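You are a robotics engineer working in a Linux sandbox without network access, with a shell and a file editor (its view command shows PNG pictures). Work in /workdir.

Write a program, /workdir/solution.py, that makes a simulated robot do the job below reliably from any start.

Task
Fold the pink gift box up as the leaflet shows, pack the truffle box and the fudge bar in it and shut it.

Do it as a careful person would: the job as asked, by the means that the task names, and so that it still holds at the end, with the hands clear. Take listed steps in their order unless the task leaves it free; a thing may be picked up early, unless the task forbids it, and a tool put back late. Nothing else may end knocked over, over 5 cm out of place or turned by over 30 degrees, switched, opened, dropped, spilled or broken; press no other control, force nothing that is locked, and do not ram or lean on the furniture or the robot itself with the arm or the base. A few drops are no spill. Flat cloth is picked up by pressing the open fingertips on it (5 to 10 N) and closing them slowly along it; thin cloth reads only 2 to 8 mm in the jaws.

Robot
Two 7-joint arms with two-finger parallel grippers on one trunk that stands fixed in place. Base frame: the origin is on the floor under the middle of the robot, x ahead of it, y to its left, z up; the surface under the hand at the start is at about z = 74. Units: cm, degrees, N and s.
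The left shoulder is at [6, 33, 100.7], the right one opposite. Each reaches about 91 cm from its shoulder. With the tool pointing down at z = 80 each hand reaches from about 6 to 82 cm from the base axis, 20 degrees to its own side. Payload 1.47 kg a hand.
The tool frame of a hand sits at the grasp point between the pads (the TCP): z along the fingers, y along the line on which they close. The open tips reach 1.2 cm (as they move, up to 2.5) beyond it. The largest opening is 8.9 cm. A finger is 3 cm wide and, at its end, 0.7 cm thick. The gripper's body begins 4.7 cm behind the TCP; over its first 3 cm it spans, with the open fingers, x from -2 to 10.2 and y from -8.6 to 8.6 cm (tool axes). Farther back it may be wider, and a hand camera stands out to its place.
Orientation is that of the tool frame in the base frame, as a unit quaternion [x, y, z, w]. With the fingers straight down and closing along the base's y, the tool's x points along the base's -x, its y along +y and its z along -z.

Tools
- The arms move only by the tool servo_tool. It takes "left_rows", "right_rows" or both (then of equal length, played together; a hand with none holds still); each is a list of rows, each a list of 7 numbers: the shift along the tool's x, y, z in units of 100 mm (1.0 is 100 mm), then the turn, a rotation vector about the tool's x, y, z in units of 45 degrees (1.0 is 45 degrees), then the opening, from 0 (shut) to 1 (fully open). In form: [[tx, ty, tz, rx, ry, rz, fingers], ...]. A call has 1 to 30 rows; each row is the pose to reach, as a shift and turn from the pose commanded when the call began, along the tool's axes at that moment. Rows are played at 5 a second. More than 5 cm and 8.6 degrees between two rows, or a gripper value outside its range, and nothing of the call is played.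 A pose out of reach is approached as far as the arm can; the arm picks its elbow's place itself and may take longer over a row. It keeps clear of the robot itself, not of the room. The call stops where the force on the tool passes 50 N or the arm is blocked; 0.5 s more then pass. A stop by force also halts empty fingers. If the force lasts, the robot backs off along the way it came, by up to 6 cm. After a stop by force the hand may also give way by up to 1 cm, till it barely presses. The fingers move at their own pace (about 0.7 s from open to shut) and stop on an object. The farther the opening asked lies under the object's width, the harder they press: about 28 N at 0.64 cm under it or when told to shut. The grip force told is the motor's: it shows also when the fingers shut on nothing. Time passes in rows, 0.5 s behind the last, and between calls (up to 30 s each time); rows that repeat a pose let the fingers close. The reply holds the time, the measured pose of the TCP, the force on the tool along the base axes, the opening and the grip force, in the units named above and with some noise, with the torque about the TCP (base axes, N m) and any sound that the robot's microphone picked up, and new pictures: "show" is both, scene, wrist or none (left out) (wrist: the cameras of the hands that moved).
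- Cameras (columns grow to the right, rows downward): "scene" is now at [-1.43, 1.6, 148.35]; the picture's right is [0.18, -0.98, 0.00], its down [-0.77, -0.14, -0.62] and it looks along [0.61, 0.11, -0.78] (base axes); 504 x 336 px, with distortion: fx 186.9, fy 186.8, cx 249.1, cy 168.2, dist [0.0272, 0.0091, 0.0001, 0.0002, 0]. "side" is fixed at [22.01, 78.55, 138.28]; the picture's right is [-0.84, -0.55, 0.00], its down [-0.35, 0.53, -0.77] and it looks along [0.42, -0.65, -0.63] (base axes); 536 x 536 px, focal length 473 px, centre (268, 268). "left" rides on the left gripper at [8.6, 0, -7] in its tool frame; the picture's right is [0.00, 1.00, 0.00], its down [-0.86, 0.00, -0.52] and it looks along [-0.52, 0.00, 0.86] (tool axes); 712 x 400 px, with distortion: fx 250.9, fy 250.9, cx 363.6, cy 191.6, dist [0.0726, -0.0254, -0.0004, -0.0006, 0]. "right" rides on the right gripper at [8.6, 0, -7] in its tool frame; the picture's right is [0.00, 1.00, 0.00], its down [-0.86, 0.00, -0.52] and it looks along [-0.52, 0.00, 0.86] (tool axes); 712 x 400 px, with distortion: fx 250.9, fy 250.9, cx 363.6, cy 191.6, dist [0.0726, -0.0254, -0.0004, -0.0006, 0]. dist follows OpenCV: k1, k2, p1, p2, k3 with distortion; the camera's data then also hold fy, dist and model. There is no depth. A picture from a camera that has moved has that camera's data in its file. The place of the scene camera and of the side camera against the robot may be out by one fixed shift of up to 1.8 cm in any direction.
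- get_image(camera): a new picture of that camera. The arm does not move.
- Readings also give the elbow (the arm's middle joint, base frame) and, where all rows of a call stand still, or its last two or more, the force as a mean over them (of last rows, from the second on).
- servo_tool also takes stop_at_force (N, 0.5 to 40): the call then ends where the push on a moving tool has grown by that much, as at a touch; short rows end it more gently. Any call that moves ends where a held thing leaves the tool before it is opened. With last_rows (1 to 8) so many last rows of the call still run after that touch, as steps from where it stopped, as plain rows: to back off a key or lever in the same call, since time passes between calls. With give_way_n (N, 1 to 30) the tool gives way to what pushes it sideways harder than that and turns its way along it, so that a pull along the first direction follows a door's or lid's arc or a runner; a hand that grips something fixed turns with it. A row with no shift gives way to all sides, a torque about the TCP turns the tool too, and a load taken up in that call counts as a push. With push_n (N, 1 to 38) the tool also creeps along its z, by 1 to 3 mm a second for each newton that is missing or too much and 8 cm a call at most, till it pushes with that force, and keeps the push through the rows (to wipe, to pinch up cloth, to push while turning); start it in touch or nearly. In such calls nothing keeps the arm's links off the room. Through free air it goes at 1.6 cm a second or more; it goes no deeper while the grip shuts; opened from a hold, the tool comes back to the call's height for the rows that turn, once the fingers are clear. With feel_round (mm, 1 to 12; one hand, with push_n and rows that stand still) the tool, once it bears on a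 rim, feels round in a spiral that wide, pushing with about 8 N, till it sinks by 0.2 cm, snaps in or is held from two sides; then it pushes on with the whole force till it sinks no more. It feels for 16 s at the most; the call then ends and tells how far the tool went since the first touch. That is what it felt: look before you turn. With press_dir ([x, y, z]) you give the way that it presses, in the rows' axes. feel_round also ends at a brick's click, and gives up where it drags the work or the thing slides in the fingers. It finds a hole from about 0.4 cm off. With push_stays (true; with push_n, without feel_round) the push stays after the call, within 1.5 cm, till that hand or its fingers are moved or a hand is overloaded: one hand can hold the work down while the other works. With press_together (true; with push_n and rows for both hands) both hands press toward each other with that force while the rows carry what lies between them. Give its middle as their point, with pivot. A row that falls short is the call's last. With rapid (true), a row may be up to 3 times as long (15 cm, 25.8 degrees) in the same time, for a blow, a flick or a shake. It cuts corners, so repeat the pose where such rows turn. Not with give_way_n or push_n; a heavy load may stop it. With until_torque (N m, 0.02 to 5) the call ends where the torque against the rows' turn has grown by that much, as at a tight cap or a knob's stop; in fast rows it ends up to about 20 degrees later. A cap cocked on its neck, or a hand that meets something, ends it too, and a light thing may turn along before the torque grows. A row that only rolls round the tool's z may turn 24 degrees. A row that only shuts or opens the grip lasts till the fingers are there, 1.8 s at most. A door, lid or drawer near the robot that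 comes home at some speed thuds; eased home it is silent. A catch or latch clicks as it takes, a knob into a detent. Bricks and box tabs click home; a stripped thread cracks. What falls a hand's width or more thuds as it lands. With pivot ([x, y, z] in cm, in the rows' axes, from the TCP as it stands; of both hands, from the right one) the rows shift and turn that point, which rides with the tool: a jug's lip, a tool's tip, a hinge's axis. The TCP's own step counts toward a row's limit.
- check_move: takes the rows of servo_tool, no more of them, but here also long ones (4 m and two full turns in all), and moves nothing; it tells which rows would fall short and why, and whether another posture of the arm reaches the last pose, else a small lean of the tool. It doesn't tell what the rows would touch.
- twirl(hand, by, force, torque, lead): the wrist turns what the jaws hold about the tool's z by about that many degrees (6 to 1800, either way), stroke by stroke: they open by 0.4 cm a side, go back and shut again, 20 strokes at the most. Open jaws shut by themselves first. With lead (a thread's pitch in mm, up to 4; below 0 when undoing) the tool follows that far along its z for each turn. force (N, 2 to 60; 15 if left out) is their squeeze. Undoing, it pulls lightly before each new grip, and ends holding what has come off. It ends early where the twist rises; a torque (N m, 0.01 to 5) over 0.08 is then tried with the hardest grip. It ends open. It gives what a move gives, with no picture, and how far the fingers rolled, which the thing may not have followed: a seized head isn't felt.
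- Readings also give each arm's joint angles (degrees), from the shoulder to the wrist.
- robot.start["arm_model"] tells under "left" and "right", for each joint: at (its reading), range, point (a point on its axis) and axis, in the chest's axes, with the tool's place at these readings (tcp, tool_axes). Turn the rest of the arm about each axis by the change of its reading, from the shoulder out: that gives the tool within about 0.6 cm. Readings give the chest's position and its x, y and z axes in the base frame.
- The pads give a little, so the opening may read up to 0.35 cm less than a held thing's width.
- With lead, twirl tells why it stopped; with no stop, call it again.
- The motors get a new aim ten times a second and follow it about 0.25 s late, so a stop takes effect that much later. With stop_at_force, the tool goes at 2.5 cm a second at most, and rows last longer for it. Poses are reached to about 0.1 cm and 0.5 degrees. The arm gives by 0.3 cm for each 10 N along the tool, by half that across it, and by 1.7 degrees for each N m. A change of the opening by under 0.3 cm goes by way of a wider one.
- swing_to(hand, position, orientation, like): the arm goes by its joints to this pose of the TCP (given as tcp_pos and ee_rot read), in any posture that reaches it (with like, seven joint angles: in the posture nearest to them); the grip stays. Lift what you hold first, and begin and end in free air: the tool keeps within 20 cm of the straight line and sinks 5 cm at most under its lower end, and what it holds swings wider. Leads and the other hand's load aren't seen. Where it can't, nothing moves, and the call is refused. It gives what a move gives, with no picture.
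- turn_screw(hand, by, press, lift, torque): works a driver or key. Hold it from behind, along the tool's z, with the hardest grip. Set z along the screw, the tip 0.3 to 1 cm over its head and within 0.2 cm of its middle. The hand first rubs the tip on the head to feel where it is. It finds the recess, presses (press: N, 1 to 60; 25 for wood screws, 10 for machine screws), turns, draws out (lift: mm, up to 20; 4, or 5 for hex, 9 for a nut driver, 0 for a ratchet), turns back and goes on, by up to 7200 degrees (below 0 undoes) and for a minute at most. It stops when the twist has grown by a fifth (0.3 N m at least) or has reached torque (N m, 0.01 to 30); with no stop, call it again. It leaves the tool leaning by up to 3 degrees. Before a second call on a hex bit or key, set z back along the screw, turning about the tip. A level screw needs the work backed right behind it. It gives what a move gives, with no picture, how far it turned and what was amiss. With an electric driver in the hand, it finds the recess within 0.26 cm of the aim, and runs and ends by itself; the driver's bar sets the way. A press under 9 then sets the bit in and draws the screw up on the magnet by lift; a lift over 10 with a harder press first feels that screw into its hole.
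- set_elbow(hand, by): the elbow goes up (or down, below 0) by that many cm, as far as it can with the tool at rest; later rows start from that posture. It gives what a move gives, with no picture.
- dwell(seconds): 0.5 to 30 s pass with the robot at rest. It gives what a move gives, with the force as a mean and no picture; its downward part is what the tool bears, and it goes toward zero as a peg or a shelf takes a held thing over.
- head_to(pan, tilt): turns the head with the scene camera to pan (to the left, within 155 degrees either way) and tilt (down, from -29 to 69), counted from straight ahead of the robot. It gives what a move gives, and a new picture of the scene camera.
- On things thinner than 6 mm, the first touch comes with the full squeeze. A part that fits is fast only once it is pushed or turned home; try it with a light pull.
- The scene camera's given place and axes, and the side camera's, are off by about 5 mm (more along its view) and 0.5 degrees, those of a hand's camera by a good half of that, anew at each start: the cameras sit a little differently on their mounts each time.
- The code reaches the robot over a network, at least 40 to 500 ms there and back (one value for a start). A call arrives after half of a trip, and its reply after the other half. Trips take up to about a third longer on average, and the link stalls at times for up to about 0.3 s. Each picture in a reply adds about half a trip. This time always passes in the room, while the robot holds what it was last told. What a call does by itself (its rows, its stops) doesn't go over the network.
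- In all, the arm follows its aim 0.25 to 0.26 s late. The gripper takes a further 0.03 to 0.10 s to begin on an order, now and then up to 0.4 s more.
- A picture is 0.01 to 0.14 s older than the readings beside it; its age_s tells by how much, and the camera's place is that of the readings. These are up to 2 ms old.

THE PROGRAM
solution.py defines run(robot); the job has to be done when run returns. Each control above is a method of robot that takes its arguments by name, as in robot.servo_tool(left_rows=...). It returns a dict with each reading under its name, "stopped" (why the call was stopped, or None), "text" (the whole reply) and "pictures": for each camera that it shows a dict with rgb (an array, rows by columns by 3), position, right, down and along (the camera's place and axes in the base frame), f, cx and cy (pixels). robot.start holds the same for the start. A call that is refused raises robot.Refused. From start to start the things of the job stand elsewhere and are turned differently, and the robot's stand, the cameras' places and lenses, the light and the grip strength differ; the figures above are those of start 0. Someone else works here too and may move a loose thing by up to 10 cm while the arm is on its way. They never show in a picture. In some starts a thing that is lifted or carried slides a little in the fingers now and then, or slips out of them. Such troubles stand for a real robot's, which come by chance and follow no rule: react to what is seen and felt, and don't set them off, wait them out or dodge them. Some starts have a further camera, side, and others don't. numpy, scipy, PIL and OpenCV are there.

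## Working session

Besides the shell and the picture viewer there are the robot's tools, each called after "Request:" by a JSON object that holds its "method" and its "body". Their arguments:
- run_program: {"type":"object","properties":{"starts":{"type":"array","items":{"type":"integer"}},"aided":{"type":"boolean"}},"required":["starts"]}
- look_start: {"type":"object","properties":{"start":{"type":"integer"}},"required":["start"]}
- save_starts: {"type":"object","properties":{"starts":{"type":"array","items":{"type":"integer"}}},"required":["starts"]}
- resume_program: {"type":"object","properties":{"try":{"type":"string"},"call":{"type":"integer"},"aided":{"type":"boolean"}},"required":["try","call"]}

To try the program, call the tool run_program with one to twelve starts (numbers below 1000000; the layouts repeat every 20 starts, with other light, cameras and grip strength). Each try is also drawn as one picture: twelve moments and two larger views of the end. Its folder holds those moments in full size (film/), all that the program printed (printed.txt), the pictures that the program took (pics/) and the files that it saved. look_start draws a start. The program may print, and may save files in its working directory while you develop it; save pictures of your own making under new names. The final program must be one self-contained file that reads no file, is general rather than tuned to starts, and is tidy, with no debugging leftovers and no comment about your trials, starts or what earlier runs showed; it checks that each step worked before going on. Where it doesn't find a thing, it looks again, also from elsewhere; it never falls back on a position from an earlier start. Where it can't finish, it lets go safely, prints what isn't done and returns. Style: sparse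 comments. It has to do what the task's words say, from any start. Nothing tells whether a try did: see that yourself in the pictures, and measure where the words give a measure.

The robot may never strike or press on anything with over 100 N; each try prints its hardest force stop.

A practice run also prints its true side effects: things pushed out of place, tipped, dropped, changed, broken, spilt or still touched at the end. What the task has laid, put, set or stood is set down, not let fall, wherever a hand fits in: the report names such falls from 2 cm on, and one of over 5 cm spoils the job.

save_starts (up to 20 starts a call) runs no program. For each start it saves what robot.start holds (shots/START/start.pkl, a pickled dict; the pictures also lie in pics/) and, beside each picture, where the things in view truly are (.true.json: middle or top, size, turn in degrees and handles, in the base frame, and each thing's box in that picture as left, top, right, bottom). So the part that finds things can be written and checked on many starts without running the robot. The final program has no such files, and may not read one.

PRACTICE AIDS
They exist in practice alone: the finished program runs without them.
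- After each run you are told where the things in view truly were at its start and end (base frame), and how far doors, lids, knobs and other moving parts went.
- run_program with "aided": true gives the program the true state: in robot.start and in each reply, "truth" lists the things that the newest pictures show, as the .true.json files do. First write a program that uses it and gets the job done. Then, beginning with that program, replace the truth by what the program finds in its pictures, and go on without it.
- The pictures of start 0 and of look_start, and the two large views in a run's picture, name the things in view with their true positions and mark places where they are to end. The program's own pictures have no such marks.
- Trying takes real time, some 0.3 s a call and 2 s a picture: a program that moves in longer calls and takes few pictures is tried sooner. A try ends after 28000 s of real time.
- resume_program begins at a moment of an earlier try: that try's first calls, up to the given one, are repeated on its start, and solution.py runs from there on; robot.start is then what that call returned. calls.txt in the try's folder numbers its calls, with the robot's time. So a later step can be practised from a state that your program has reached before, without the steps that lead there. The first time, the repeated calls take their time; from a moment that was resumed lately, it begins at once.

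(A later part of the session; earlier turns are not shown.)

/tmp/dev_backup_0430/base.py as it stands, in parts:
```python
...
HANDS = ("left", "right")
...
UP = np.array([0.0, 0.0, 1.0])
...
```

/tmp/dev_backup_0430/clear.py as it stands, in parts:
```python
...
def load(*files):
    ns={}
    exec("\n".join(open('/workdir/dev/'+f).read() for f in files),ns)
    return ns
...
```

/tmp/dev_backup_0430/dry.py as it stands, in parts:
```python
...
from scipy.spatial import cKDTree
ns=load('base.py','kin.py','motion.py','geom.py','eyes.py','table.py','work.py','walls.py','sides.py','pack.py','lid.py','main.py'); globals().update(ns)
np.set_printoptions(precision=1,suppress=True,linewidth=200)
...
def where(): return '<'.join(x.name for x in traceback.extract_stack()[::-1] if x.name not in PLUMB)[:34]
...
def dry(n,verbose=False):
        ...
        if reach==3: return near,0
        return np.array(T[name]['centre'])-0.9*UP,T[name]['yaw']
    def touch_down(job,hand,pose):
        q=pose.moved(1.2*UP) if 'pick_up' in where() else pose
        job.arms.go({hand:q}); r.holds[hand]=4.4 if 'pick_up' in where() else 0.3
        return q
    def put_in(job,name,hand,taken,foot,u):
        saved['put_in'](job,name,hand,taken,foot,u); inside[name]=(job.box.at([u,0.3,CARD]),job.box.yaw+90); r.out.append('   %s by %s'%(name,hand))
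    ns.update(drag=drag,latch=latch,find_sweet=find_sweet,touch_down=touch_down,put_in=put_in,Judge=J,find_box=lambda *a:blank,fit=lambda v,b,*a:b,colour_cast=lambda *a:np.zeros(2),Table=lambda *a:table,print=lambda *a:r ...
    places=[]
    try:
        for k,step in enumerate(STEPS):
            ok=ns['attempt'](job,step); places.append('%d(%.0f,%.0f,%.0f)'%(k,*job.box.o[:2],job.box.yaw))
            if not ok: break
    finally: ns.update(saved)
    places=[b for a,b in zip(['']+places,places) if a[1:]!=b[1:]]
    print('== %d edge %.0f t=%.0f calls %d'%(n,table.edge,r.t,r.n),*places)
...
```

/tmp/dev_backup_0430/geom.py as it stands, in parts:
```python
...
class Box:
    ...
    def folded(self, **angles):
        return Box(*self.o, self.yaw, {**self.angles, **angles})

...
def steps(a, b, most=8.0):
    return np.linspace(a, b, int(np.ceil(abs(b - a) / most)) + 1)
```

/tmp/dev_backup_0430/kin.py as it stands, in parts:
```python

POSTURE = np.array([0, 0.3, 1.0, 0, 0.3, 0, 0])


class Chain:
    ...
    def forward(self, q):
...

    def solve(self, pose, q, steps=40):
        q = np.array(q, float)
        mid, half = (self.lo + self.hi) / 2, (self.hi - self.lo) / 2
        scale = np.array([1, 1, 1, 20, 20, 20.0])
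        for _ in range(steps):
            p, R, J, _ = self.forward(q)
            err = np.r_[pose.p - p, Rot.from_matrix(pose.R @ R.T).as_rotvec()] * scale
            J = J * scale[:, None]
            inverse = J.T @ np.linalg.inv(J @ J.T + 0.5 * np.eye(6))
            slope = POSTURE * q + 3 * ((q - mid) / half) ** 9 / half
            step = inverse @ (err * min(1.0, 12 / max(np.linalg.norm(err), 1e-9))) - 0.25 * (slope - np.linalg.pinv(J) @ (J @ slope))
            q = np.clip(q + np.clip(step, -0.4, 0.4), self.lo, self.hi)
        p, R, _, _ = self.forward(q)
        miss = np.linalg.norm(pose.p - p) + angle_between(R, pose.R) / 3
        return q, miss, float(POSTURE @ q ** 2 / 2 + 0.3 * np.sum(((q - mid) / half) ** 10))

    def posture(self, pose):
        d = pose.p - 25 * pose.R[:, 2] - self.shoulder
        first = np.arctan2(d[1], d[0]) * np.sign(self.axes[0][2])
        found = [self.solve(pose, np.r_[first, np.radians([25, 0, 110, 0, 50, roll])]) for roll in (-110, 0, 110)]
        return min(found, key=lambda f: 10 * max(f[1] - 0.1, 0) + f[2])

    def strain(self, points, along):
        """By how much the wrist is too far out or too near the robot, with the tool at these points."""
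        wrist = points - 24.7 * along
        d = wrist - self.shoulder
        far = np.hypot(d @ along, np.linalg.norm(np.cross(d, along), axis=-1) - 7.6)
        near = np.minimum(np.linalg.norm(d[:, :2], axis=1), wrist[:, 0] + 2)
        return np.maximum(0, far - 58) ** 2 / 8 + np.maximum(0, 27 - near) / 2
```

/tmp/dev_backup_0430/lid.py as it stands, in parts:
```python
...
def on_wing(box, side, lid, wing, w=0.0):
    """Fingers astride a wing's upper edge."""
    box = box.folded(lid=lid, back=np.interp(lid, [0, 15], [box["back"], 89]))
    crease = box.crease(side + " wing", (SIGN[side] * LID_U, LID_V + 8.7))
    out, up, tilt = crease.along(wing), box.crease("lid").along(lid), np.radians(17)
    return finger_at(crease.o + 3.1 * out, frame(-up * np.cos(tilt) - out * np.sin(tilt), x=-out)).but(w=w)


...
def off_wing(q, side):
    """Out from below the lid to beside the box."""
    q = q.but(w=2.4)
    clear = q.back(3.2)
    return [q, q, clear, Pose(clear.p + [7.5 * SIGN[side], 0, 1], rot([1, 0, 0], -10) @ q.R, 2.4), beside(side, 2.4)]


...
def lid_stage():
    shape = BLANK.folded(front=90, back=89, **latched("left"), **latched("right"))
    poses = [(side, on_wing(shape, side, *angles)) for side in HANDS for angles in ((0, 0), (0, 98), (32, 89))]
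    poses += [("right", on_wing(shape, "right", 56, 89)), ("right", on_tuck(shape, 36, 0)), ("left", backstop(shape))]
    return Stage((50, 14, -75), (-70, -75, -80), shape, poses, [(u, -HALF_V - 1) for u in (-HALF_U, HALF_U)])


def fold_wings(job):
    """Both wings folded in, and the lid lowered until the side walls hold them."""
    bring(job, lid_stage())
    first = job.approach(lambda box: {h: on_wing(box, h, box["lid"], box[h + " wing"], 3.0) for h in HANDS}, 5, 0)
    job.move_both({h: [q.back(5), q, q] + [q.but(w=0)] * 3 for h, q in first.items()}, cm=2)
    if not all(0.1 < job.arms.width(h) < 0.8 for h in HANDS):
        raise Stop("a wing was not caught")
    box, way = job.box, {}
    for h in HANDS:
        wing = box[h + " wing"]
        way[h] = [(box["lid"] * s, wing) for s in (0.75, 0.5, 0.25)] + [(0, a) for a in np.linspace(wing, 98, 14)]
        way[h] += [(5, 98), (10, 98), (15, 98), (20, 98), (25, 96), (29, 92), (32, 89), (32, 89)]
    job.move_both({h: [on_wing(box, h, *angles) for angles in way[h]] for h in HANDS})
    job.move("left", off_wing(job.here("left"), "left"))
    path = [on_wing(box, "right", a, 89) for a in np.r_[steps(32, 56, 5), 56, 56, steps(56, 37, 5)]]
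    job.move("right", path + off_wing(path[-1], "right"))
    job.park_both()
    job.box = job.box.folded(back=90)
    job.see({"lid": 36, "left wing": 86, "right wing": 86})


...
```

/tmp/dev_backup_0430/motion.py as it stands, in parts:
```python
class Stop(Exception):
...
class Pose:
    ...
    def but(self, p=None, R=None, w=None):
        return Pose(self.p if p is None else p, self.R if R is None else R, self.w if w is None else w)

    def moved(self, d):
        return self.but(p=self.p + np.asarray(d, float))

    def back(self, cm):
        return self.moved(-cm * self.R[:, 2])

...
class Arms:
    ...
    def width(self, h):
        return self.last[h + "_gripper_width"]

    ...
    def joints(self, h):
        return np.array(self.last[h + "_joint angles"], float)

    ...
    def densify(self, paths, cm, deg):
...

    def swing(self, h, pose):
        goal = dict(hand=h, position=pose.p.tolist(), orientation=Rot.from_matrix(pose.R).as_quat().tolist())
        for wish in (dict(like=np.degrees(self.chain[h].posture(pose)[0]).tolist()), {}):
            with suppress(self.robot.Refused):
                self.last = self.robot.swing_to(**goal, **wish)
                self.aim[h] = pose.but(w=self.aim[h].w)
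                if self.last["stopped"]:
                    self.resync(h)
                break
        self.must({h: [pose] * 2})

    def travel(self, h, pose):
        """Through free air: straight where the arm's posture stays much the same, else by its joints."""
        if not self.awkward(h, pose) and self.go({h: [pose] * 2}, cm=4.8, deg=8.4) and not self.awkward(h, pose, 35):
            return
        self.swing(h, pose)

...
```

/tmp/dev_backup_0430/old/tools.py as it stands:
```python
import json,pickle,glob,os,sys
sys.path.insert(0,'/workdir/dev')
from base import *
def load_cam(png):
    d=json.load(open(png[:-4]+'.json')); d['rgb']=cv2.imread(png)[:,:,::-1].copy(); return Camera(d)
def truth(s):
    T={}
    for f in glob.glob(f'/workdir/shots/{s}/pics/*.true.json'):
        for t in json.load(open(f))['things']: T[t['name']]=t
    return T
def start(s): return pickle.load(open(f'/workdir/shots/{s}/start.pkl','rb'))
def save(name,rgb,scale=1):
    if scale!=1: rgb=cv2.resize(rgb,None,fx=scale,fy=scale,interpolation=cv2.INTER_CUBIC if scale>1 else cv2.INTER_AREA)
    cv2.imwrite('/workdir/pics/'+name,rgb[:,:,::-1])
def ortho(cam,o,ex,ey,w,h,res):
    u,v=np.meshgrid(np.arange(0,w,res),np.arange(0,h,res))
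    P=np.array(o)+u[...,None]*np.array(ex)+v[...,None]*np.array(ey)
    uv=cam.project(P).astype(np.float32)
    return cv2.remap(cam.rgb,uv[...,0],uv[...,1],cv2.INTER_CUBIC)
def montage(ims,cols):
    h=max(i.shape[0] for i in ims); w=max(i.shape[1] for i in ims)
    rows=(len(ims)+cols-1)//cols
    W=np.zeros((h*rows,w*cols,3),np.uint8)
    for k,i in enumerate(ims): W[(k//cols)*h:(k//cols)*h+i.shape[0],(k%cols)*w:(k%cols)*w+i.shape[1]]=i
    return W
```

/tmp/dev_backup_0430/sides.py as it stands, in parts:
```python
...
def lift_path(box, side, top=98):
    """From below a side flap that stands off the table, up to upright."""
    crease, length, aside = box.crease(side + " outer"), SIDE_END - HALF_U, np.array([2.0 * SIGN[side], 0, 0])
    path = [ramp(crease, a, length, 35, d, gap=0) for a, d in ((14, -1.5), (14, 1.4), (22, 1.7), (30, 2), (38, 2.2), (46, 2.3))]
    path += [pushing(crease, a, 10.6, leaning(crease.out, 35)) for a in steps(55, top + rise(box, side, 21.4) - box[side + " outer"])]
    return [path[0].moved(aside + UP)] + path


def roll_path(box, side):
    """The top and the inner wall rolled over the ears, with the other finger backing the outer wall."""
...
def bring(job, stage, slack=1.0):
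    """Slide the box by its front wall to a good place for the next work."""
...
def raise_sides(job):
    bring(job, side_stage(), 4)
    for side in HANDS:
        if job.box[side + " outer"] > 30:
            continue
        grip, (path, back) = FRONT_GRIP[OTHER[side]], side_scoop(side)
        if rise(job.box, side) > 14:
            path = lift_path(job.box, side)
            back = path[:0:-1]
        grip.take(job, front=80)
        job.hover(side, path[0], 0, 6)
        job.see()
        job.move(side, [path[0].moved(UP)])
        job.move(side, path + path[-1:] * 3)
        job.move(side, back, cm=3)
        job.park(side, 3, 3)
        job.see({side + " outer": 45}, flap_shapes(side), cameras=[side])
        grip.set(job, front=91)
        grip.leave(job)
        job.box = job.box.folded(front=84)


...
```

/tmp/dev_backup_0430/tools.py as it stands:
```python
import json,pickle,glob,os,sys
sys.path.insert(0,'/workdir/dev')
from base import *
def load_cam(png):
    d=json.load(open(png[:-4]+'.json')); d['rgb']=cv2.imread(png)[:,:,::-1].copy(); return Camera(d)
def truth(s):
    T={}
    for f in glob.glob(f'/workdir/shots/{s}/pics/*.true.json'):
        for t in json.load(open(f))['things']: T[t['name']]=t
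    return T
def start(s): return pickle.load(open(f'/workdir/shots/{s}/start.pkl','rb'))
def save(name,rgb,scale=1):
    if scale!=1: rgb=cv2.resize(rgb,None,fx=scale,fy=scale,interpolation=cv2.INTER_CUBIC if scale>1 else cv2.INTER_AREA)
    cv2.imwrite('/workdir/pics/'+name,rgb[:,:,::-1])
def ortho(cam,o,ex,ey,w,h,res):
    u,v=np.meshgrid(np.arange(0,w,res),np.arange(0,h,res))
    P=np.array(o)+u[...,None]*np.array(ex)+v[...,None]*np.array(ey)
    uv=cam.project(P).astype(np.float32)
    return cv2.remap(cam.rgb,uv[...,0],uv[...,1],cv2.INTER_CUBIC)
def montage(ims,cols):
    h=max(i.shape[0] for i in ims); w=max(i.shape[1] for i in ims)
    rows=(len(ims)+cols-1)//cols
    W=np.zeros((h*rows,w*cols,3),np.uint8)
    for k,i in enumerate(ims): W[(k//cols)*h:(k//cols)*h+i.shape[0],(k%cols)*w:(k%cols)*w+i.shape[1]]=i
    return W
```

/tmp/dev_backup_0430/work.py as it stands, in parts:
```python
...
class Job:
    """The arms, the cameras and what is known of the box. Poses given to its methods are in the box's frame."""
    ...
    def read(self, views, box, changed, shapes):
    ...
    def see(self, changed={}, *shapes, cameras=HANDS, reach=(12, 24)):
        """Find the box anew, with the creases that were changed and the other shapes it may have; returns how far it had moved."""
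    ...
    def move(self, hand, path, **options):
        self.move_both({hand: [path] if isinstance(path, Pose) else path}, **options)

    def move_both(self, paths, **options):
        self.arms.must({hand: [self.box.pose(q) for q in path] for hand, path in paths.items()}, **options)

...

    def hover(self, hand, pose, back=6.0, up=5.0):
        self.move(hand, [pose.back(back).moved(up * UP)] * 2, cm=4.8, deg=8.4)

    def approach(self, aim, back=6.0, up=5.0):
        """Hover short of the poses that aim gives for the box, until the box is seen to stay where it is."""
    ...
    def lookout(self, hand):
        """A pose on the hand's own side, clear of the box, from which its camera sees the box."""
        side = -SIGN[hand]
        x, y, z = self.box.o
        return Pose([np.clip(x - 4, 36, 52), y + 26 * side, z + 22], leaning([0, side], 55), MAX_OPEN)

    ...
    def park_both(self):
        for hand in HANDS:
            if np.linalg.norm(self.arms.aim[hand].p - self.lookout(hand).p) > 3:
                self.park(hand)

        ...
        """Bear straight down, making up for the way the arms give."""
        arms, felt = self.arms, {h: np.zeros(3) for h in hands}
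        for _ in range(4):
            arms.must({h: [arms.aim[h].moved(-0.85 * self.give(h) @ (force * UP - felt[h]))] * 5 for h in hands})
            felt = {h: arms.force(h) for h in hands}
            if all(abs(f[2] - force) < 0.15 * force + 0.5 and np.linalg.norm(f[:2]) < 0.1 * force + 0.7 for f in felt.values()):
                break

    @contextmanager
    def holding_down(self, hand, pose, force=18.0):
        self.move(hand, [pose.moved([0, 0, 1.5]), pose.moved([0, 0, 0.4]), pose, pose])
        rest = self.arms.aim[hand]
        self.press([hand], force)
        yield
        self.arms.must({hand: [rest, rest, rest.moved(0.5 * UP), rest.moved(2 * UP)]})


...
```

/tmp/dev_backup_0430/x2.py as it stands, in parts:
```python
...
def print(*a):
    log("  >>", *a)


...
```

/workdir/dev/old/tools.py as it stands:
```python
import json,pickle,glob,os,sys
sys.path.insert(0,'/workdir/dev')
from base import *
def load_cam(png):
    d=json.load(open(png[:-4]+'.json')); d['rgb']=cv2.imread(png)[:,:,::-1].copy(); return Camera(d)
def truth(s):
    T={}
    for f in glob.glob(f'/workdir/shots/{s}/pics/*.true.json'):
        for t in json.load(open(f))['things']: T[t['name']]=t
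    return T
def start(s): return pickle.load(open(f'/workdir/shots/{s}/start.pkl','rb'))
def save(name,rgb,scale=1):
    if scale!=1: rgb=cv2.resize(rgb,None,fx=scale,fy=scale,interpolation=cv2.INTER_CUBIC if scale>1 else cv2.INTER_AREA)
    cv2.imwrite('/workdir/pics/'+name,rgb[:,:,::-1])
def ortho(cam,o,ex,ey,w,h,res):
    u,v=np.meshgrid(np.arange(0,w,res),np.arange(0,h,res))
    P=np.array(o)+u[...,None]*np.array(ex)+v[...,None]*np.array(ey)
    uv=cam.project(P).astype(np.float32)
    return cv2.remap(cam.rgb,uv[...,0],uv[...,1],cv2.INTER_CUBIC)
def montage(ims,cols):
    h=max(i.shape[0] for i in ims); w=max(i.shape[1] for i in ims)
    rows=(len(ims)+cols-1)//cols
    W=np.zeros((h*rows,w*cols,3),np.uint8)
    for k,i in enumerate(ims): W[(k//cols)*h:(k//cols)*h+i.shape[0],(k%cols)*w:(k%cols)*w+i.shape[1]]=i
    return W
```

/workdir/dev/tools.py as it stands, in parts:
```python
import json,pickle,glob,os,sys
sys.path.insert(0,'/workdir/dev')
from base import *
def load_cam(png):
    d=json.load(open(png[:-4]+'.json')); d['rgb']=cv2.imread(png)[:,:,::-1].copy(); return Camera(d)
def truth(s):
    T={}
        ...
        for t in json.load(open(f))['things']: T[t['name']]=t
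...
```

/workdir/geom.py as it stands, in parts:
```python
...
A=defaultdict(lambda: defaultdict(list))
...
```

```bash
cd /workdir/dev; python3 - <<'EOF'
s=open('kin.py').read()
s=s.replace("def solve(self, pose, q, steps=40):","def solve(self, pose, q, steps=40, pull=0.25):")
s=s.replace("""            slope = POSTURE * q + 3 * ((q - mid) / half) ** 9 / half
            step = inverse @ (err * min(1.0, 12 / max(np.linalg.norm(err), 1e-9))) - 0.25 * (slope - np.linalg.pinv(J) @ (J @ slope))
""","""            step = inverse @ (err * min(1.0, 12 / max(np.linalg.norm(err), 1e-9)))
            if pull:
                slope = POSTURE * q + 3 * ((q - mid) / half) ** 9 / half
                step -= pull * (slope - np.linalg.pinv(J) @ (J @ slope))
""")
s=s.replace("""    def strain(self""","""    def swivels(self, pose):
        \"\"\"Postures for this pose, with the elbow turned ever farther to either side.\"\"\"
        found = [self.posture(pose)[0]]
        for sign in (-1, 1):
            q, way = found[0], sign * np.array([1.0, 0, -1, 0, 0, 0, 0])
            for k in range(1, 16):
                free = np.linalg.svd(self.forward(q)[2])[2][-1]
                way = free * np.sign(free @ way)
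                q = self.solve(pose, q + 0.15 * way, 2, 0)[0]
                found += [q] * (k % 3 == 0)
        return found

    def roughness(self, q, poses):
        \"\"\"How badly the arm follows these poses from a posture, moving its joints as little as it can.\"\"\"
        total = 0.0
        for pose in poses:
            last, (q, miss, odd) = q, self.solve(pose, q, 3, 0)
            total += np.sum(((q - last) / 0.3) ** 4) + 5 * max(0, miss - 0.1) + odd / len(poses)
        return total

    def strain(self""")
open('kin.py','w').write(s)
s=open('motion.py').read()
s=s.replace("""    def swing(self, h, pose):
""","""    def swing(self, h, pose, like=None):
""")
s=s.replace("np.degrees(self.chain[h].posture(pose)[0]).tolist()), {}):","np.degrees(self.chain[h].posture(pose)[0] if like is None else like).tolist()), {}):")
s=s.replace("""    def travel(self""","""    def prepare(self, h, path):
        \"\"\"In free air, turn the elbow to where the path can be followed smoothly.\"\"\"
        chain, poses = self.chain[h], self.densify({h: path}, 4.5, 8.0)[h]
        now = chain.roughness(np.radians(self.joints(h)), poses)
        if now > 4:
            cost, q = min(((chain.roughness(q, poses), q) for q in chain.swivels(self.aim[h])), key=lambda c: c[0])
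            if cost < 0.7 * now - 1:
                self.swing(h, self.aim[h], q)

    def travel(self""")
open('motion.py','w').write(s)
s=open('work.py').read()
s=s.replace("""    def hover(self""","""    def prepare(self, hand, path):
        self.arms.prepare(hand, [self.box.pose(q) for q in (path[0].back(5).moved(3 * UP), *path)])

    def hover(self""")
open('work.py','w').write(s)
s=open('sides.py').read()
s=s.replace("""    path = lift_path(job.box, side)
    job.hover(side, path[0], 4, 2)""","""    path = lift_path(job.box, side)
    job.prepare(side, path + sum(roll_path(job.box, side), []))
    job.hover(side, path[0], 4, 2)""")
open('sides.py','w').write(s)
s=open('lid.py').read()
old=s[s.index("def fold_wings"):s.index("@contextmanager\ndef backed")]
new='''def wing_path(box, side):
    wing = box[side + " wing"]
    way = [(box["lid"] * s, wing) for s in (1, 0.75, 0.5, 0.25)] + [(0, a) for a in np.linspace(wing, 98, 14)]
    way += [(5, 98), (10, 98), (15, 98), (20, 98), (25, 96), (29, 92), (32, 89), (32, 89)]
    way += [(a, 89) for a in np.r_[steps(32, 56, 5), 56, 56, steps(56, 37, 5)] if side == "right"]
    return [on_wing(box, side, *angles) for angles in way]


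def fold_wings(job):
    """Both wings folded in, and the lid lowered until the side walls hold them."""
    bring(job, lid_stage())
    for h in HANDS:
        path = wing_path(job.box, h)
        job.prepare(h, path + off_wing(path[-1], h))
    first = job.approach(lambda box: {h: wing_path(box, h)[0].but(w=3) for h in HANDS}, 5, 0)
    job.move_both({h: [q.back(5), q, q] + [q.but(w=0)] * 3 for h, q in first.items()}, cm=2)
    if not all(0.1 < job.arms.width(h) < 0.8 for h in HANDS):
        raise Stop("a wing was not caught")
    left, right = (wing_path(job.box, h) for h in HANDS)
    job.move_both({"left": left, "right": right[:len(left)]})
    job.move("left", off_wing(left[-1], "left"))
    job.move("right", right[len(left):] + off_wing(right[-1], "right"))
    job.park_both()
    job.box = job.box.folded(back=90)
    job.see({"lid": 36, "left wing": 86, "right wing": 86})


'''
s=s.replace(old,new)
open('lid.py','w').write(s)
s=open('dry.py').read()
s=s.replace("""    ns.update(drag=drag,""","""    def prepare(arms,h,path):
        ch,poses=arms.chain[h],arms.densify({h:path},4.5,8)[h]; t=time.time(); a=ch.roughness(np.radians(arms.joints(h)),poses); PREP(arms,h,path)
        r.out.append('   prepare %s %s %.1f -> %.1f %s %.1fs'%(where(),h,a,ch.roughness(np.radians(arms.joints(h)),poses),np.round(arms.joints(h)).astype(int).tolist(),time.time()-t))
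    Arms.prepare=prepare
    ns.update(drag=drag,""").replace("HP={}","HP={}; PREP=Arms.prepare")
open('dry.py','w').write(s)
EOF
export OMP_NUM_THREADS=1; (python3 dry.py 7 0 -v > /tmp/d1.txt 2>&1 &) ;  python3 dry.py 9 13 -v > /tmp/d2.txt 2>&1; sleep 3; cat /tmp/d1.txt /tmp/d2.txt | grep -E "==|roll|wing|prep|Error|line" | cut -c1-150
```

```text
== 7 edge 28 t=619 calls 215 0(48,18,-86) 1(51,14,0) 3(49,20,-90) 9(51,13,-75)
      prepare prepare<prepare<roll_side right 10.7 -> 1.1 [35, -5, -19, 136, 69, 56, -120] 1.2s
   111 roll_side: r sig 1.4 [70, 28, -13, 105, 132, -20, -72]
      prepare prepare<prepare<roll_side left 59.3 -> 1.5 [-92, 25, 58, 111, 24, 88, -128] 1.0s
   164 park<park_both<pack: swing wide right off 18 sink 17
      prepare prepare<prepare<fold_wings<close_u left 49.9 -> 4.1 [29, 26, -71, 114, 58, 107, -148] 0.9s
      prepare prepare<prepare<fold_wings<close_u right 190.0 -> 21.8 [-83, -20, 80, 132, 76, 83, -130] 1.0s
   180 fold_wings<close_up: ARMS -0.5 (0)
   181 fold_wings<close_up: NEAR l:body 1.1
   184 park<park_both<fold_wings<close_up: swing wide left off 14 sink 13
== 0 edge 33 t=655 calls 227 0(54,31,-119) 1(54,17,0) 2(56,14,0) 3(48,18,-90) 9(51,13,-75)
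      prepare prepare<prepare<roll_side right 2.2 -> 2.2 [15, -7, -2, 139, 69, 59, -122] 0.2s
   123 roll_side: r sig 1.6 [82, 27, -31, 107, 157, -16, -95]
      prepare prepare<prepare<roll_side left 1.5 -> 1.5 [-73, 13, 36, 115, 34, 92, -136] 0.2s
   140 roll_side: l sig 1.9 [-90, -10, 111, 155, 49, 2, -26]
   141 roll_side: l sig 1.7 [-95, -10, 115, 155, 50, 1, -28]
   142 latch<roll_side: l step j3 53 sig 1.3 [-53, -18, 71, 158, 52, 12, -29]
      prepare prepare<prepare<fold_wings<close_u left 17.6 -> 4.1 [29, 26, -71, 114, 58, 107, -148] 0.8s
      prepare prepare<prepare<fold_wings<close_u right 213.3 -> 21.7 [-83, -20, 80, 132, 76, 83, -130] 1.0s
   192 fold_wings<close_up: ARMS -0.5 (0)
   193 fold_wings<close_up: NEAR l:body 1.1
   196 park<park_both<fold_wings<close_up: swing wide left off 14 sink 13
== 9 edge 33 t=644 calls 225 0(57,33,-53) 1(49,22,0) 2(56,15,0) 3(43,33,-90) 9(53,18,-80)
      prepare prepare<prepare<roll_side right 3.0 -> 3.0 [41, -3, -1, 136, 83, 39, -116] 0.2s
   121 roll_side: r sig 1.5 [120, 54, -64, 110, 57, 18, 37]
   122 roll_side: NEAR r:body 1.2
   123 roll_side: NEAR r:body 1.1
   124 roll_side: NEAR r:body 1.0
   125 latch<roll_side: NEAR r:body -1.2
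   126 park<roll_side: NEAR r:body -2.3
   127 park<roll_side: swing wide right off 19 sink 18
   127 park<roll_side: NEAR r:pad+/table 0.3
      prepare prepare<prepare<roll_side left 0.5 -> 0.5 [-53, 26, -4, 92, 30, 110, -149] 0.2s
   138 roll_side: l sig 1.8 [-25, -5, 20, 162, 61, 4, -65]
   139 roll_side: l sig 1.8 [-25, -4, 19, 161, 63, 4, -68]
   140 latch<roll_side: l sig 1.8 [-30, -16, 19, 166, 46, 12, -55]
      prepare prepare<prepare<fold_wings<close_u left 186.9 -> 4.2 [17, 38, -69, 102, 62, 118, -152] 0.9s
      prepare prepare<prepare<fold_wings<close_u right 15382.6 -> 47.5 [92, 17, -87, 128, 78, 76, -125] 1.1s
   189 fold_wings<close_up: r sig 2.0 [48, 65, -60, 43, 69, 95, -86]
   190 fold_wings<close_up: ARMS -3.1 (0)
   191 fold_wings<close_up: ARMS -3.3 (0)
   194 park<park_both<fold_wings<close_up: swing wide left off 15 sink 14
   197 park<park_both<fold_wings<close_up: swing wide right off 13 sink 13
== 13 edge 20 t=621 calls 218 0(45,22,-9) 2(50,14,-0) 3(44,26,-90) 9(51,13,-75)
      prepare prepare<prepare<roll_side right 2.0 -> 2.0 [31, -9, -2, 142, 77, 47, -118] 0.2s
   117 roll_side: r sig 1.1 [80, 34, -17, 96, 141, -26, -73]
   121 latch<roll_side: NEAR r:body -0.2
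   122 park<roll_side: NEAR r:body -1.3
      prepare prepare<prepare<roll_side left 0.7 -> 0.7 [-65, 17, 17, 107, 30, 100, -143] 0.2s
   134 roll_side: l sig 1.9 [-48, -6, 58, 162, 63, 2, -52]
   135 roll_side: l sig 1.7 [-48, -5, 57, 162, 64, 1, -54]
   136 latch<roll_side: l sig 1.4 [-46, -22, 53, 165, 63, 17, -52]
   154 park<park_both<pack: swing wide right off 18 sink 17
   167 park<park_both<pack: swing wide right off 19 sink 18
      prepare prepare<prepare<fold_wings<close_u left 22.3 -> 4.1 [29, 26, -71, 114, 58, 107, -148] 1.1s
      prepare prepare<prepare<fold_wings<close_u right 73.6 -> 21.9 [-83, -20, 80, 132, 76, 83, -130] 1.2s
   183 fold_wings<close_up: ARMS -0.5 (0)
   184 fold_wings<close_up: NEAR l:body 1.1
   187 park<park_both<fold_wings<close_up: swing wide left off 14 sink 13
```

```bash
cd /workdir/dev; cat > t11.py <<'EOF'
from tools import *
from clear import load
ns=load('base.py','kin.py','motion.py','geom.py','eyes.py','table.py','work.py','walls.py','sides.py','pack.py','lid.py'); globals().update(ns)
np.set_printoptions(precision=0,suppress=True,linewidth=200)
class R: start=start(7)
def trial(box,h,path,every=1):
    job=Job(R); job.box=box; A=job.arms; A.aim[h]=job.lookout(h); ch=A.chain[h]
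    poses=A.densify({h:[box.pose(q) for q in (path[0].back(5).moved(3*UP),*path)]},4.5,8)[h]; n0=len(A.densify({h:[box.pose(path[0])]},4.5,8)[h])
    S=ch.swivels(A.aim[h]); S=S[5:0:-1]+S[:1]+S[6:]
    for q in S[::every]:
        q0=q; Q=[];sig=[];E=[];M=[]
        for p in poses:
            q,m,_=ch.solve(p,q,3,0); Q.append(q); M.append(m); f=ch.forward(q); sig.append(np.linalg.svd(f[2]*np.array([1,1,1,20,20,20])[:,None],compute_uv=False)[-1]); E.append(f[3][3])
        Q=np.degrees(Q[n0:]); E=np.array(E[n0:])
        print(' ',h[0],'elbow0 %3.0f'%ch.forward(q0)[3][3][1],'rough %6.1f'%ch.roughness(q0,poses),'step %2.0f sig %.1f miss %.1f'%(np.abs(np.diff(Q,axis=0)).max(),min(sig[n0:]),max(M)),'elbow y %3.0f..%3.0f z %.0f'%(E[:,1].min(),E[:,1].max(),E[:,2].min()),'end',Q[-1])
if __name__=='__main__':
    for x,y,yaw in eval(sys.argv[1]):
        b=Box(x,y,74,yaw,dict(front=90,back=89)); print(x,y,yaw)
        for h in HANDS:
            p=wing_path(b,h); trial(b,h,p+off_wing(p[-1],h),2)
EOF
python3 t11.py "[(51,13,-75),(56,13,-75),(56,8,-80)]"
```

```text
51 13 -75
  l elbow0  53 rough   12.5 step 22 sig 1.7 miss 0.0 elbow y  10.. 30 z 117 end [-60. -27.  52. 144.  39.  54. -18.]
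  l elbow0  44 rough    7.5 step 19 sig 1.8 miss 0.0 elbow y  10.. 39 z 116 end [-62. -28.  54. 144.  40.  55. -20.]
  l elbow0  40 rough    6.9 step 18 sig 4.6 miss 0.0 elbow y  17.. 34 z 124 end [ -5. -17.  -0. 146.  13.  45.   1.]
  l elbow0  38 rough   22.3 step 24 sig 2.7 miss 0.0 elbow y  26.. 40 z 128 end [ 36. -22. -41. 146.  -8.  44.  17.]
  l elbow0  34 rough   12.2 step 20 sig 4.6 miss 0.0 elbow y  31.. 45 z 127 end [ 51. -29. -55. 146. -21.  46.  27.]
  l elbow0  26 rough    4.5 step 10 sig 7.5 miss 0.0 elbow y   3.. 12 z 89 end [  85.   74. -113.  139.   73.   95.  -42.]
  r elbow0 -23 rough    8.2 step 12 sig 4.6 miss 0.0 elbow y -14.. -6 z 93 end [-94. -47.  98. 106.  61.  74. -28.]
  r elbow0 -31 rough  139.7 step 44 sig 2.3 miss 0.0 elbow y -30..-21 z 119 end [ 24.  15.  -0. 110.  12.  49.   1.]
  r elbow0 -32 rough  179.3 step 48 sig 2.2 miss 0.0 elbow y -29..-18 z 121 end [ 45.  16. -24. 110.  20.  51.  -4.]
  r elbow0 -33 rough   14.9 step 20 sig 2.6 miss 0.0 elbow y -27.. -5 z 108 end [ 63.  20. -44. 109.  29.  54. -10.]
  r elbow0 -35 rough  200.8 step 41 sig 0.9 miss 9.7 elbow y -29.. -9 z 116 end [   6.   51.   39.   58.  158.  -71. -159.]
  r elbow0 -43 rough  349.1 step 31 sig 2.8 miss 6.5 elbow y -40..-30 z 118 end [ 143.  -34. -110.  109.  -29.   54.   29.]
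56 13 -75
  l elbow0  57 rough   23.2 step 26 sig 1.9 miss 0.1 elbow y  10.. 45 z 120 end [-135.  -41.  103.  107. -125.  -70.  145.]
  l elbow0  48 rough   32.9 step 26 sig 2.1 miss 0.0 elbow y  25.. 40 z 127 end [ 26.  -8. -30. 137.   7.  44.   6.]
  l elbow0  42 rough   27.1 step 28 sig 2.7 miss 0.0 elbow y  30.. 36 z 128 end [ 29.  -8. -33. 137.   6.  44.   7.]
  l elbow0  38 rough   17.9 step 21 sig 3.9 miss 0.0 elbow y  31.. 39 z 128 end [ 50. -12. -54. 137.  -2.  43.  13.]
  l elbow0  33 rough    6.1 step 17 sig 3.9 miss 0.0 elbow y  14.. 27 z 123 end [ 115.   13. -122.  136.   28.   48.   -9.]
  l elbow0  26 rough    4.0 step  9 sig 8.6 miss 0.0 elbow y   3.. 12 z 90 end [  76.   77. -109.  130.   78.   99.  -40.]
  r elbow0 -46 rough  167.5 step 47 sig 1.9 miss 0.0 elbow y -30..-20 z 114 end [ 2. 25. 23. 98. -0. 53.  8.]
  r elbow0 -36 rough  195.7 step 48 sig 1.6 miss 0.1 elbow y -30..-18 z 115 end [ 5. 24. 19. 98.  2. 53.  6.]
  r elbow0 -34 rough  164.6 step 47 sig 1.8 miss 0.3 elbow y -28.. -4 z 100 end [22. 23. -1. 98. 12. 54. -0.]
  r elbow0 -32 rough   20.9 step 14 sig 3.1 miss 0.0 elbow y -25.. -6 z 113 end [ 46.  26. -30.  97.  27.  57.  -9.]
  r elbow0 -29 rough   52.4 step 33 sig 1.2 miss 0.1 elbow y -18.. -5 z 98 end [ 68.  39. -61.  95.  48.  67. -21.]
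  r elbow0 -19 rough   20.7 step 10 sig 3.2 miss 0.1 elbow y -17.. -4 z 92 end [ 75.  57. -82.  93.  68.  82. -29.]
56 8 -80
  l elbow0  55 rough   30.9 step 29 sig 2.6 miss 0.0 elbow y  29.. 43 z 125 end [ 23.  -4. -22. 133.  11.  44.   5.]
  l elbow0  45 rough   29.9 step 28 sig 2.8 miss 0.0 elbow y  30.. 40 z 126 end [ 25.  -4. -24. 133.  10.  44.   5.]
  l elbow0  40 rough   25.8 step 25 sig 3.1 miss 0.0 elbow y  31.. 35 z 127 end [ 33.  -4. -31. 133.  10.  44.   5.]
  l elbow0  36 rough   18.3 step 20 sig 4.3 miss 0.0 elbow y  29.. 39 z 127 end [ 67.  -8. -65. 133.   2.  43.  11.]
  l elbow0  32 rough    5.8 step 16 sig 3.8 miss 0.0 elbow y  13.. 28 z 123 end [ 110.   10. -110.  132.   25.   47.   -6.]
  l elbow0  24 rough    3.8 step  9 sig 8.7 miss 0.0 elbow y   3.. 12 z 93 end [  81.   71. -106.  126.   76.   94.  -37.]
  r elbow0 -47 rough  164.0 step 48 sig 2.2 miss 0.0 elbow y -33..-23 z 118 end [ 10.  16.   8. 108.   9.  50.   2.]
  r elbow0 -38 rough  178.1 step 49 sig 2.2 miss 0.1 elbow y -32..-22 z 119 end [ 15.  16.   2. 108.  11.  50.   0.]
  r elbow0 -35 rough  232.1 step 52 sig 1.8 miss 0.2 elbow y -29..-18 z 120 end [ 29.  17. -13. 108.  17.  51.  -3.]
  r elbow0 -33 rough   15.7 step 23 sig 2.5 miss 0.0 elbow y -28.. -5 z 109 end [ 51.  20. -38. 107.  27.  54. -10.]
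  r elbow0 -30 rough  265.4 step 50 sig 0.4 miss 9.1 elbow y -27.. -5 z 98 end [ 69.  30. -61. 106.  42.  60. -19.]
  r elbow0 -20 rough    7.0 step 10 sig 5.7 miss 0.0 elbow y -15.. -4 z 91 end [ 79.  57. -88. 103.  69.  82. -32.]
```

```bash
cd /workdir/dev; cat > t12.py <<'EOF'
from t11 import *
b=Box(51,13,74,-75,dict(front=90,back=89))
for h,ks in (('right',(0,7,2)),('left',(0,))):
  for k in ks:
    job=Job(R); job.box=b; A=job.arms; A.aim[h]=job.lookout(h); ch=A.chain[h]; p=wing_path(b,h); path=p+off_wing(p[-1],h)
    poses=A.densify({h:[b.pose(q) for q in (path[0].back(5).moved(3*UP),*path)]},4.5,8)[h]; n0=len(A.densify({h:[b.pose(path[0])]},4.5,8)[h])
    q=ch.swivels(A.aim[h])[k]; print(h,k)
    for i,pose in enumerate(poses):
        q,m,_=ch.solve(pose,q,3,0)
        if i>=n0+14 and i%3==0 or i==n0: print('   ',i-n0,np.degrees(q),'lean %.0f'%np.degrees(np.arccos(-pose.R[2,2])),'w',pose.w)
EOF
python3 t12.py
```

```text
right 0
    0 [ 22.  35.   5.  72.  15.  71. -83.] lean 17 w 0.0
    15 [ 48.  22. -13. 102.   5.  40.   3.] lean 16 w 0.0
    18 [ 56.  25. -20.  98.  -0.  44.  32.] lean 16 w 0.0
    21 [ 69.  18. -31. 119. -20.  20.  52.] lean 31 w 0.0
    24 [ 98.  28. -65. 129. -53.  -5.  87.] lean 45 w 0.0
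    27 [105.  38. -74. 131. -55. -15.  92.] lean 48 w 0.0
    30 [117.  75. -82. 140. -28. -36. 100.] lean 62 w 0.0
    33 [123.  93. -77. 143. -11. -38. 104.] lean 72 w 0.0
    36 [120.  84. -80. 142. -19. -38. 102.] lean 67 w 0.0
    39 [111.  55. -82. 134. -48. -26.  98.] lean 53 w 0.0
    42 [118.  50. -87. 139. -50. -23.  97.] lean 53 w 2.4
    45 [ 87.   4. -60. 140. -40.   4.  52.] lean 35 w 2.4
    48 [ 59.  12. -35. 119.  20.  38.  -3.] lean 15 w 2.4
right 7
    0 [ 45.  39. -30.  71.  36.  77. -93.] lean 17 w 0.0
    15 [ 79.  32. -51. 100.  33.  46. -14.] lean 16 w 0.0
    18 [ 85.  38. -58.  96.  31.  50.  13.] lean 16 w 0.0
    21 [102.  34. -64. 118.  32.  22.  15.] lean 31 w 0.0
    24 [103.  32. -57. 132.  35.  -6.  11.] lean 45 w 0.0
    27 [100.  31. -53. 134.  34. -14.   9.] lean 48 w 0.0
    30 [ 95.  41. -42. 139.  36. -39.  18.] lean 62 w 0.0
    33 [ 94.  53. -38. 137.  41. -52.  24.] lean 72 w 0.0
    36 [ 95.  47. -40. 138.  38. -46.  22.] lean 67 w 0.0
    39 [ 98.  33. -48. 137.  35. -23.  11.] lean 53 w 0.0
    42 [109.  30. -55. 141.  41. -21.   6.] lean 53 w 2.4
    45 [113.  16. -75. 140.  36.   3.  -8.] lean 35 w 2.4
    48 [ 86.  21. -64. 118.  36.  44. -14.] lean 15 w 2.4
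right 2
    0 [  3.  39.  35.  72.  -5.  70. -73.] lean 17 w 0.0
    15 [ 23.  23.  15. 102. -11.  41.  14.] lean 16 w 0.0
    18 [ 32.  24.   8.  97. -17.  46.  43.] lean 16 w 0.0
    21 [ 40.  16.  -0. 117. -38.  24.  65.] lean 31 w 0.0
    24 [ 53.  15. -16. 124. -89.  13. 110.] lean 45 w 0.0
    27 [  54.   15.  -17.  124. -102.   14.  121.] lean 48 w 0.0
    30 [  58.   16.  -13.  131. -131.   34.  154.] lean 62 w 0.0
    33 [  61.   21.  -11.  135. -137.   51.  165.] lean 72 w 0.0
    36 [  59.   18.  -11.  133. -135.   42.  160.] lean 67 w 0.0
    39 [  56.   15.  -16.  126. -117.   20.  137.] lean 53 w 0.0
    42 [  58.    8.  -16.  131. -113.   21.  132.] lean 53 w 2.4
    45 [ 47.   3. -20. 139. -48.   5.  58.] lean 35 w 2.4
    48 [ 35.  10.  -9. 120.  12.  37.   3.] lean 15 w 2.4
left 0
    0 [-18.   1.  17. 120.  20.  58. -87.] lean 17 w 0.0
    15 [-19.  -8.  31. 139.   2.  32.  11.] lean 16 w 0.0
    18 [-23.  -6.  39. 135. -11.  38.  47.] lean 16 w 0.0
    21 [-27. -16.  46. 150. -24.  18.  65.] lean 31 w 0.0
    24 [-47. -34.  67. 161. -41.  -5.  85.] lean 45 w 0.0
    27 [-51. -41.  72. 164. -41. -12.  87.] lean 48 w 2.4
    30 [-19. -35.  34. 169. -45.   3.  75.] lean 43 w 2.4
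    33 [ 15. -30. -13. 163. -26.  23.  39.] lean 25 w 2.4
    36 [ 30. -20. -35. 146.  -4.  44.  14.] lean 11 w 2.4
```

```bash
cd /workdir/dev; python3 - <<'EOF'
s=open('kin.py').read()
old=s[s.index("    def roughness"):s.index("    def strain")]
new='''    def roughness(self, q, lead, path):
        """How badly the arm follows a path from a posture, moving its joints as little as it can."""
        total = 0.0
        for k, pose in enumerate(lead + path):
            last, (q, miss, odd) = q, self.solve(pose, q, 3, 0)
            total += 5 * max(0, miss - 0.1)
            if k >= len(lead):
                _, _, J, points = self.forward(q)
                ease, elbow = np.linalg.svd(J * LEVER[:, None], compute_uv=False)[-1], points[3] - self.shoulder
                cramped = max(0, 14 - elbow[2]) + max(0, abs(elbow[1]) - 21)
                total += np.sum(((q - last) / 0.3) ** 4) + max(0, 3.5 - ease) ** 2 / 2 + (odd + cramped) / len(path)
        return total

'''
s=s.replace(old,new)
s=s.replace("""        scale = np.array([1, 1, 1, 20, 20, 20.0])
""","").replace("* scale\n","* LEVER\n").replace("J * scale[:, None]","J * LEVER[:, None]")
s=s.replace("POSTURE = np.array([0, 0.3, 1.0, 0, 0.3, 0, 0])","POSTURE = np.array([0, 0.3, 1.0, 0, 0.3, 0, 0])\nLEVER = np.array([1, 1, 1, 20, 20, 20.0])")
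s=s.replace("range(1, 16)","range(1, 15)").replace("(k % 3 == 0)","(k % 2 == 0)")
open('kin.py','w').write(s)
s=open('motion.py').read()
old=s[s.index("    def prepare"):s.index("    def travel")]
new='''    def prepare(self, h, path):
        """In free air, turn the elbow to where the path can be followed smoothly."""
        chain, lead = self.chain[h], self.densify({h: path[:1]}, 4.8, 8.4)[h]
        path = self.densify({h: path}, 4.8, 8.4)[h][len(lead):]
        now = chain.roughness(np.radians(self.joints(h)), lead, path)
        if now > 3:
            cost, q = min(((chain.roughness(q, lead, path), q) for q in chain.swivels(self.aim[h])), key=lambda c: c[0])
            if cost < 0.7 * now - 1:
                self.swing(h, self.aim[h], q)

'''
s=s.replace(old,new)
open('motion.py','w').write(s)
s=open('dry.py').read()
old=s[s.index("    def prepare(arms"):s.index("    Arms.prepare=prepare")]
new='''    def prepare(arms,h,path):
        ch,lead=arms.chain[h],arms.densify({h:path[:1]},4.8,8.4)[h]; poses=arms.densify({h:path},4.8,8.4)[h][len(lead):]; t=time.time(); a=ch.roughness(np.radians(arms.joints(h)),lead,poses); PREP(arms,h,path)
        r.out.append('   prepare %s %s %.1f -> %.1f %s %.1fs'%(where()[16:],h,a,ch.roughness(np.radians(arms.joints(h)),lead,poses),np.round(arms.joints(h)).astype(int).tolist(),time.time()-t))
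'''
s=s.replace(old,new)
open('dry.py','w').write(s)
s=open('sides.py').read()
s=s.replace("""    job.prepare(side, path + sum(roll_path(job.box, side), []))
""","""    whole = path + sum(roll_path(job.box, side), [])
    job.prepare(side, whole + [whole[-1].moved(-2 * UP), whole[-1].back(4)])
""")
open('sides.py','w').write(s)
EOF
export OMP_NUM_THREADS=1; (python3 dry.py 7 0 -v > /tmp/d1.txt 2>&1 &) ;  python3 dry.py 9 13 -v > /tmp/d2.txt 2>&1; sleep 3; cat /tmp/d1.txt /tmp/d2.txt | grep -E "==|roll|wing|prep|Error|line" | cut -c1-150
```

```text
== 7 edge 28 t=619 calls 215 0(48,18,-86) 1(51,14,0) 3(49,20,-90) 9(51,13,-75)
      prepare roll_side right 29.4 -> 8.5 [-32, -6, 46, 136, 73, 61, -122] 1.6s
   111 roll_side: r sig 2.0 [21, 36, 48, 111, 89, -43, -45]
      prepare roll_side left 208.4 -> 2.6 [-87, 22, 52, 110, 27, 89, -130] 1.5s
   164 park<park_both<pack: swing wide right off 18 sink 17
   173 prepare<prepare<prepare<fold_wings: swing wide left off 6 sink 6
      prepare fold_wings<close_u left 59.0 -> 4.7 [-102, 36, 81, 119, 17, 75, -114] 1.1s
      prepare fold_wings<close_u right 43.3 -> 8.2 [41, -4, -37, 134, 62, 64, -123] 1.5s
   181 fold_wings<close_up: NEAR l:body 1.1
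   187 park<park_both<fold_wings<close_up: swing wide right off 8 sink 8
== 0 edge 33 t=663 calls 231 0(54,31,-119) 1(54,17,0) 2(56,14,0) 3(48,18,-90) 9(51,13,-75)
      prepare roll_side right 12.6 -> 3.7 [-47, -13, 56, 138, 76, 69, -125] 1.5s
      prepare roll_side left 580.4 -> 2.2 [-87, 17, 52, 115, 30, 89, -133] 1.5s
   189 prepare<prepare<prepare<fold_wings: swing wide left off 6 sink 6
      prepare fold_wings<close_u left 29.4 -> 4.7 [-102, 36, 81, 119, 17, 75, -114] 1.1s
      prepare fold_wings<close_u right 205.2 -> 8.2 [41, -4, -37, 134, 62, 64, -123] 1.5s
   197 fold_wings<close_up: NEAR l:body 1.1
   203 park<park_both<fold_wings<close_up: swing wide right off 9 sink 8
== 9 edge 33 t=648 calls 227 0(57,33,-53) 1(49,22,0) 2(56,15,0) 3(43,33,-90) 9(53,18,-80)
      prepare roll_side right 15.7 -> 8.4 [102, -7, -60, 136, 79, 33, -115] 1.5s
   124 roll_side: NEAR r:body 1.2
   125 roll_side: NEAR r:body 1.1
   126 roll_side: NEAR r:body 1.0
   127 latch<roll_side: NEAR r:body -1.2
   128 park<roll_side: NEAR r:body -2.3
   129 park<roll_side: swing wide right off 21 sink 20
   129 park<roll_side: NEAR r:pad+/table -1.1
      prepare roll_side left 25.0 -> 2.0 [-97, 37, 55, 94, 11, 101, -130] 1.5s
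      prepare fold_wings<close_u left 193.1 -> 6.6 [11, 30, -58, 102, 57, 111, -149] 1.1s
      prepare fold_wings<close_u right 15318.3 -> 15318.3 [10, 2, 1, 129, 67, 61, -121] 1.3s
   191 fold_wings<close_up: r sig 2.2 [28, 54, 0, 47, 18, 80, -74]
   196 park<park_both<fold_wings<close_up: swing wide left off 9 sink 9
== 13 edge 20 t=630 calls 222 0(45,22,-9) 2(50,14,-0) 3(44,26,-90) 9(51,13,-75)
      prepare roll_side right 18.1 -> 7.9 [-50, -31, 69, 141, 93, 76, -121] 1.4s
   123 latch<roll_side: NEAR r:body -0.2
   124 park<roll_side: NEAR r:body -1.3
      prepare roll_side left 17.6 -> 2.2 [-96, 25, 53, 108, 20, 95, -134] 1.6s
   158 park<park_both<pack: swing wide right off 18 sink 17
   171 park<park_both<pack: swing wide right off 19 sink 18
   180 prepare<prepare<prepare<fold_wings: swing wide left off 6 sink 5
      prepare fold_wings<close_u left 22.2 -> 4.7 [-102, 36, 81, 119, 17, 75, -114] 1.1s
      prepare fold_wings<close_u right 68.5 -> 8.2 [41, -4, -37, 134, 62, 64, -123] 1.5s
   188 fold_wings<close_up: NEAR l:body 1.1
   194 park<park_both<fold_wings<close_up: swing wide right off 9 sink 8
```

```bash
cd /workdir/dev; sed -i 's/(path\[0\].back(5).moved(3 \* UP), \*path)/(path[0].back(5), *path)/' work.py; cat > dl.py <<'EOF'
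import pickle,sys,numpy as np
for n,w,h,D in pickle.load(open('/tmp/dry%s.pkl'%sys.argv[1],'rb')):
    if int(sys.argv[2])<=n<=int(sys.argv[3]) and np.abs(D-D[0]).max()>8:
        k=int(sys.argv[4]) if len(sys.argv)>4 else 99
        print(n,w[:24],h[0],*[np.round(d).astype(int).tolist() for d in list(D[k:-1:k])+[D[-1]]])
EOF
python3 dl.py 2 158 182 9; python3 - <<'EOF'
from tools import *
for s in range(20):
    T=truth(s); print(s,*['(%.0f,%.0f,%.0f)'%(*T[n]['centre'][:2],T[n]['yaw']) for n in ('truffle box','fudge bar','marble slab')],end=' | ' if s%2==0 else '\n')
EOF
```

```text
158 look_for<pack r [-5, 4, -14, 110, 37, 82, -120]
159 pick_up<pack r [8, 15, -1, 106, 14, 86, -157] [12, 16, 2, 107, 8, 84, -164]
160 pick_up<pack r [12, 21, 2, 110, 8, 76, -165]
164 put_in<put_in<pack r [13, 15, 1, 127, 36, 50, -130] [27, 11, 9, 140, 70, 6, -84] [55, 14, -13, 142, 53, -4, -40]
165 put_in<put_in<pack r [115, 43, -71, 125, 42, 26, 20] [98, 62, -63, 82, 38, 47, 39]
168 let_go<put_in<put_in<pac r [95, 61, -63, 78, 37, 50, 38]
169 park<park_both<pack r [128, 36, -93, 123, 29, 38, 23] [139, 33, -106, 136, 30, 33, 14]
170 SWING park<park_both<pac r [50, 10, -33, 133, 56, 52, -80] [11, 0, 0, 131, 68, 60, -121]
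172 look_for<pack r [-4, 4, -15, 110, 37, 82, -120]
173 SWING pick_up<pack r [1, -16, -4, 148, 10, 34, -34] [3, -25, 1, 165, -2, 13, 4]
176 pick_up<pack r [-1, -12, 4, 167, -4, -4, 6]
177 pick_up<pack r [-14, 0, 21, 167, 8, -15, -4]
180 put_in<put_in<pack r [4, 24, 45, 132, 99, -35, -67] [20, 44, 49, 95, 110, -59, -81] [49, 77, 56, 23, 99, -80, -109]
181 put_in<put_in<pack r [46, 84, 63, 25, 91, -76, -106] [47, 84, 62, 25, 91, -75, -106]
182 put_in<put_in<pack r [50, 83, 63, -1, 96, -94, -130] [31, 90, -9, -1, 174, -95, -147] [10, 90, 64, -1, 111, -95, -166]
0 (66,-7,136) (59,-16,143) (62,-11,139) | Traceback (most recent call last):
  File "<stdin>", line 3, in <module>
KeyError: 'marble slab'
```

```bash
cd /workdir/dev; python3 - <<'EOF'
from tools import *
for s in range(20):
    T=truth(s); print(s,*['%s(%.0f,%.0f,%.0f)'%(n[:3],*t['centre'][:2],t['yaw']) for n,t in T.items() if not n.startswith('pink') and 'size' in t],end=' | ' if s%2==0 else '\n')
EOF
```

```text
0 tru(66,-7,136) fud(59,-16,143) mar(62,-11,139) | 1 tru(60,-24,92) fud(49,-25,98)
2 tru(46,-20,175) fud(45,-30,-178) mar(45,-25,178) | 3 tru(62,-26,-57) fud(71,-19,-50)
4 tru(65,-27,-4) fud(65,-16,3) | 5 tru(50,-12,165) fud(48,-23,172) mar(49,-18,168)
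6 tru(78,-1,127) fud(70,-8,134) | 7 tru(62,-11,131) fud(54,-19,138) mar(58,-15,135)
8 tru(53,-16,90) fud(42,-17,96) mar(48,-17,93) | 9 tru(55,-14,3) fud(54,-3,10) mar(55,-9,6)
10 tru(61,-20,81) fud(50,-19,87) mar(56,-20,84) | 11 tru(61,-28,5) fud(59,-17,11)
12 tru(42,-28,84) fud(31,-28,90) mar(36,-28,87) | 13 tru(50,-11,126) fud(41,-18,132) mar(46,-14,129)
14 tru(48,-13,172) fud(47,-24,178) mar(48,-18,175) | 15 tru(63,-40,32) fud(57,-31,39) mar(60,-36,36)
16 tru(56,-30,146) fud(50,-39,152) | 17 tru(47,-14,-72) fud(58,-10,-66) mar(52,-12,-69)
18 tru(57,-30,51) fud(48,-24,58) mar(53,-27,55) | 19 tru(46,-23,-86) fud(57,-22,-79) mar(52,-23,-83)
```

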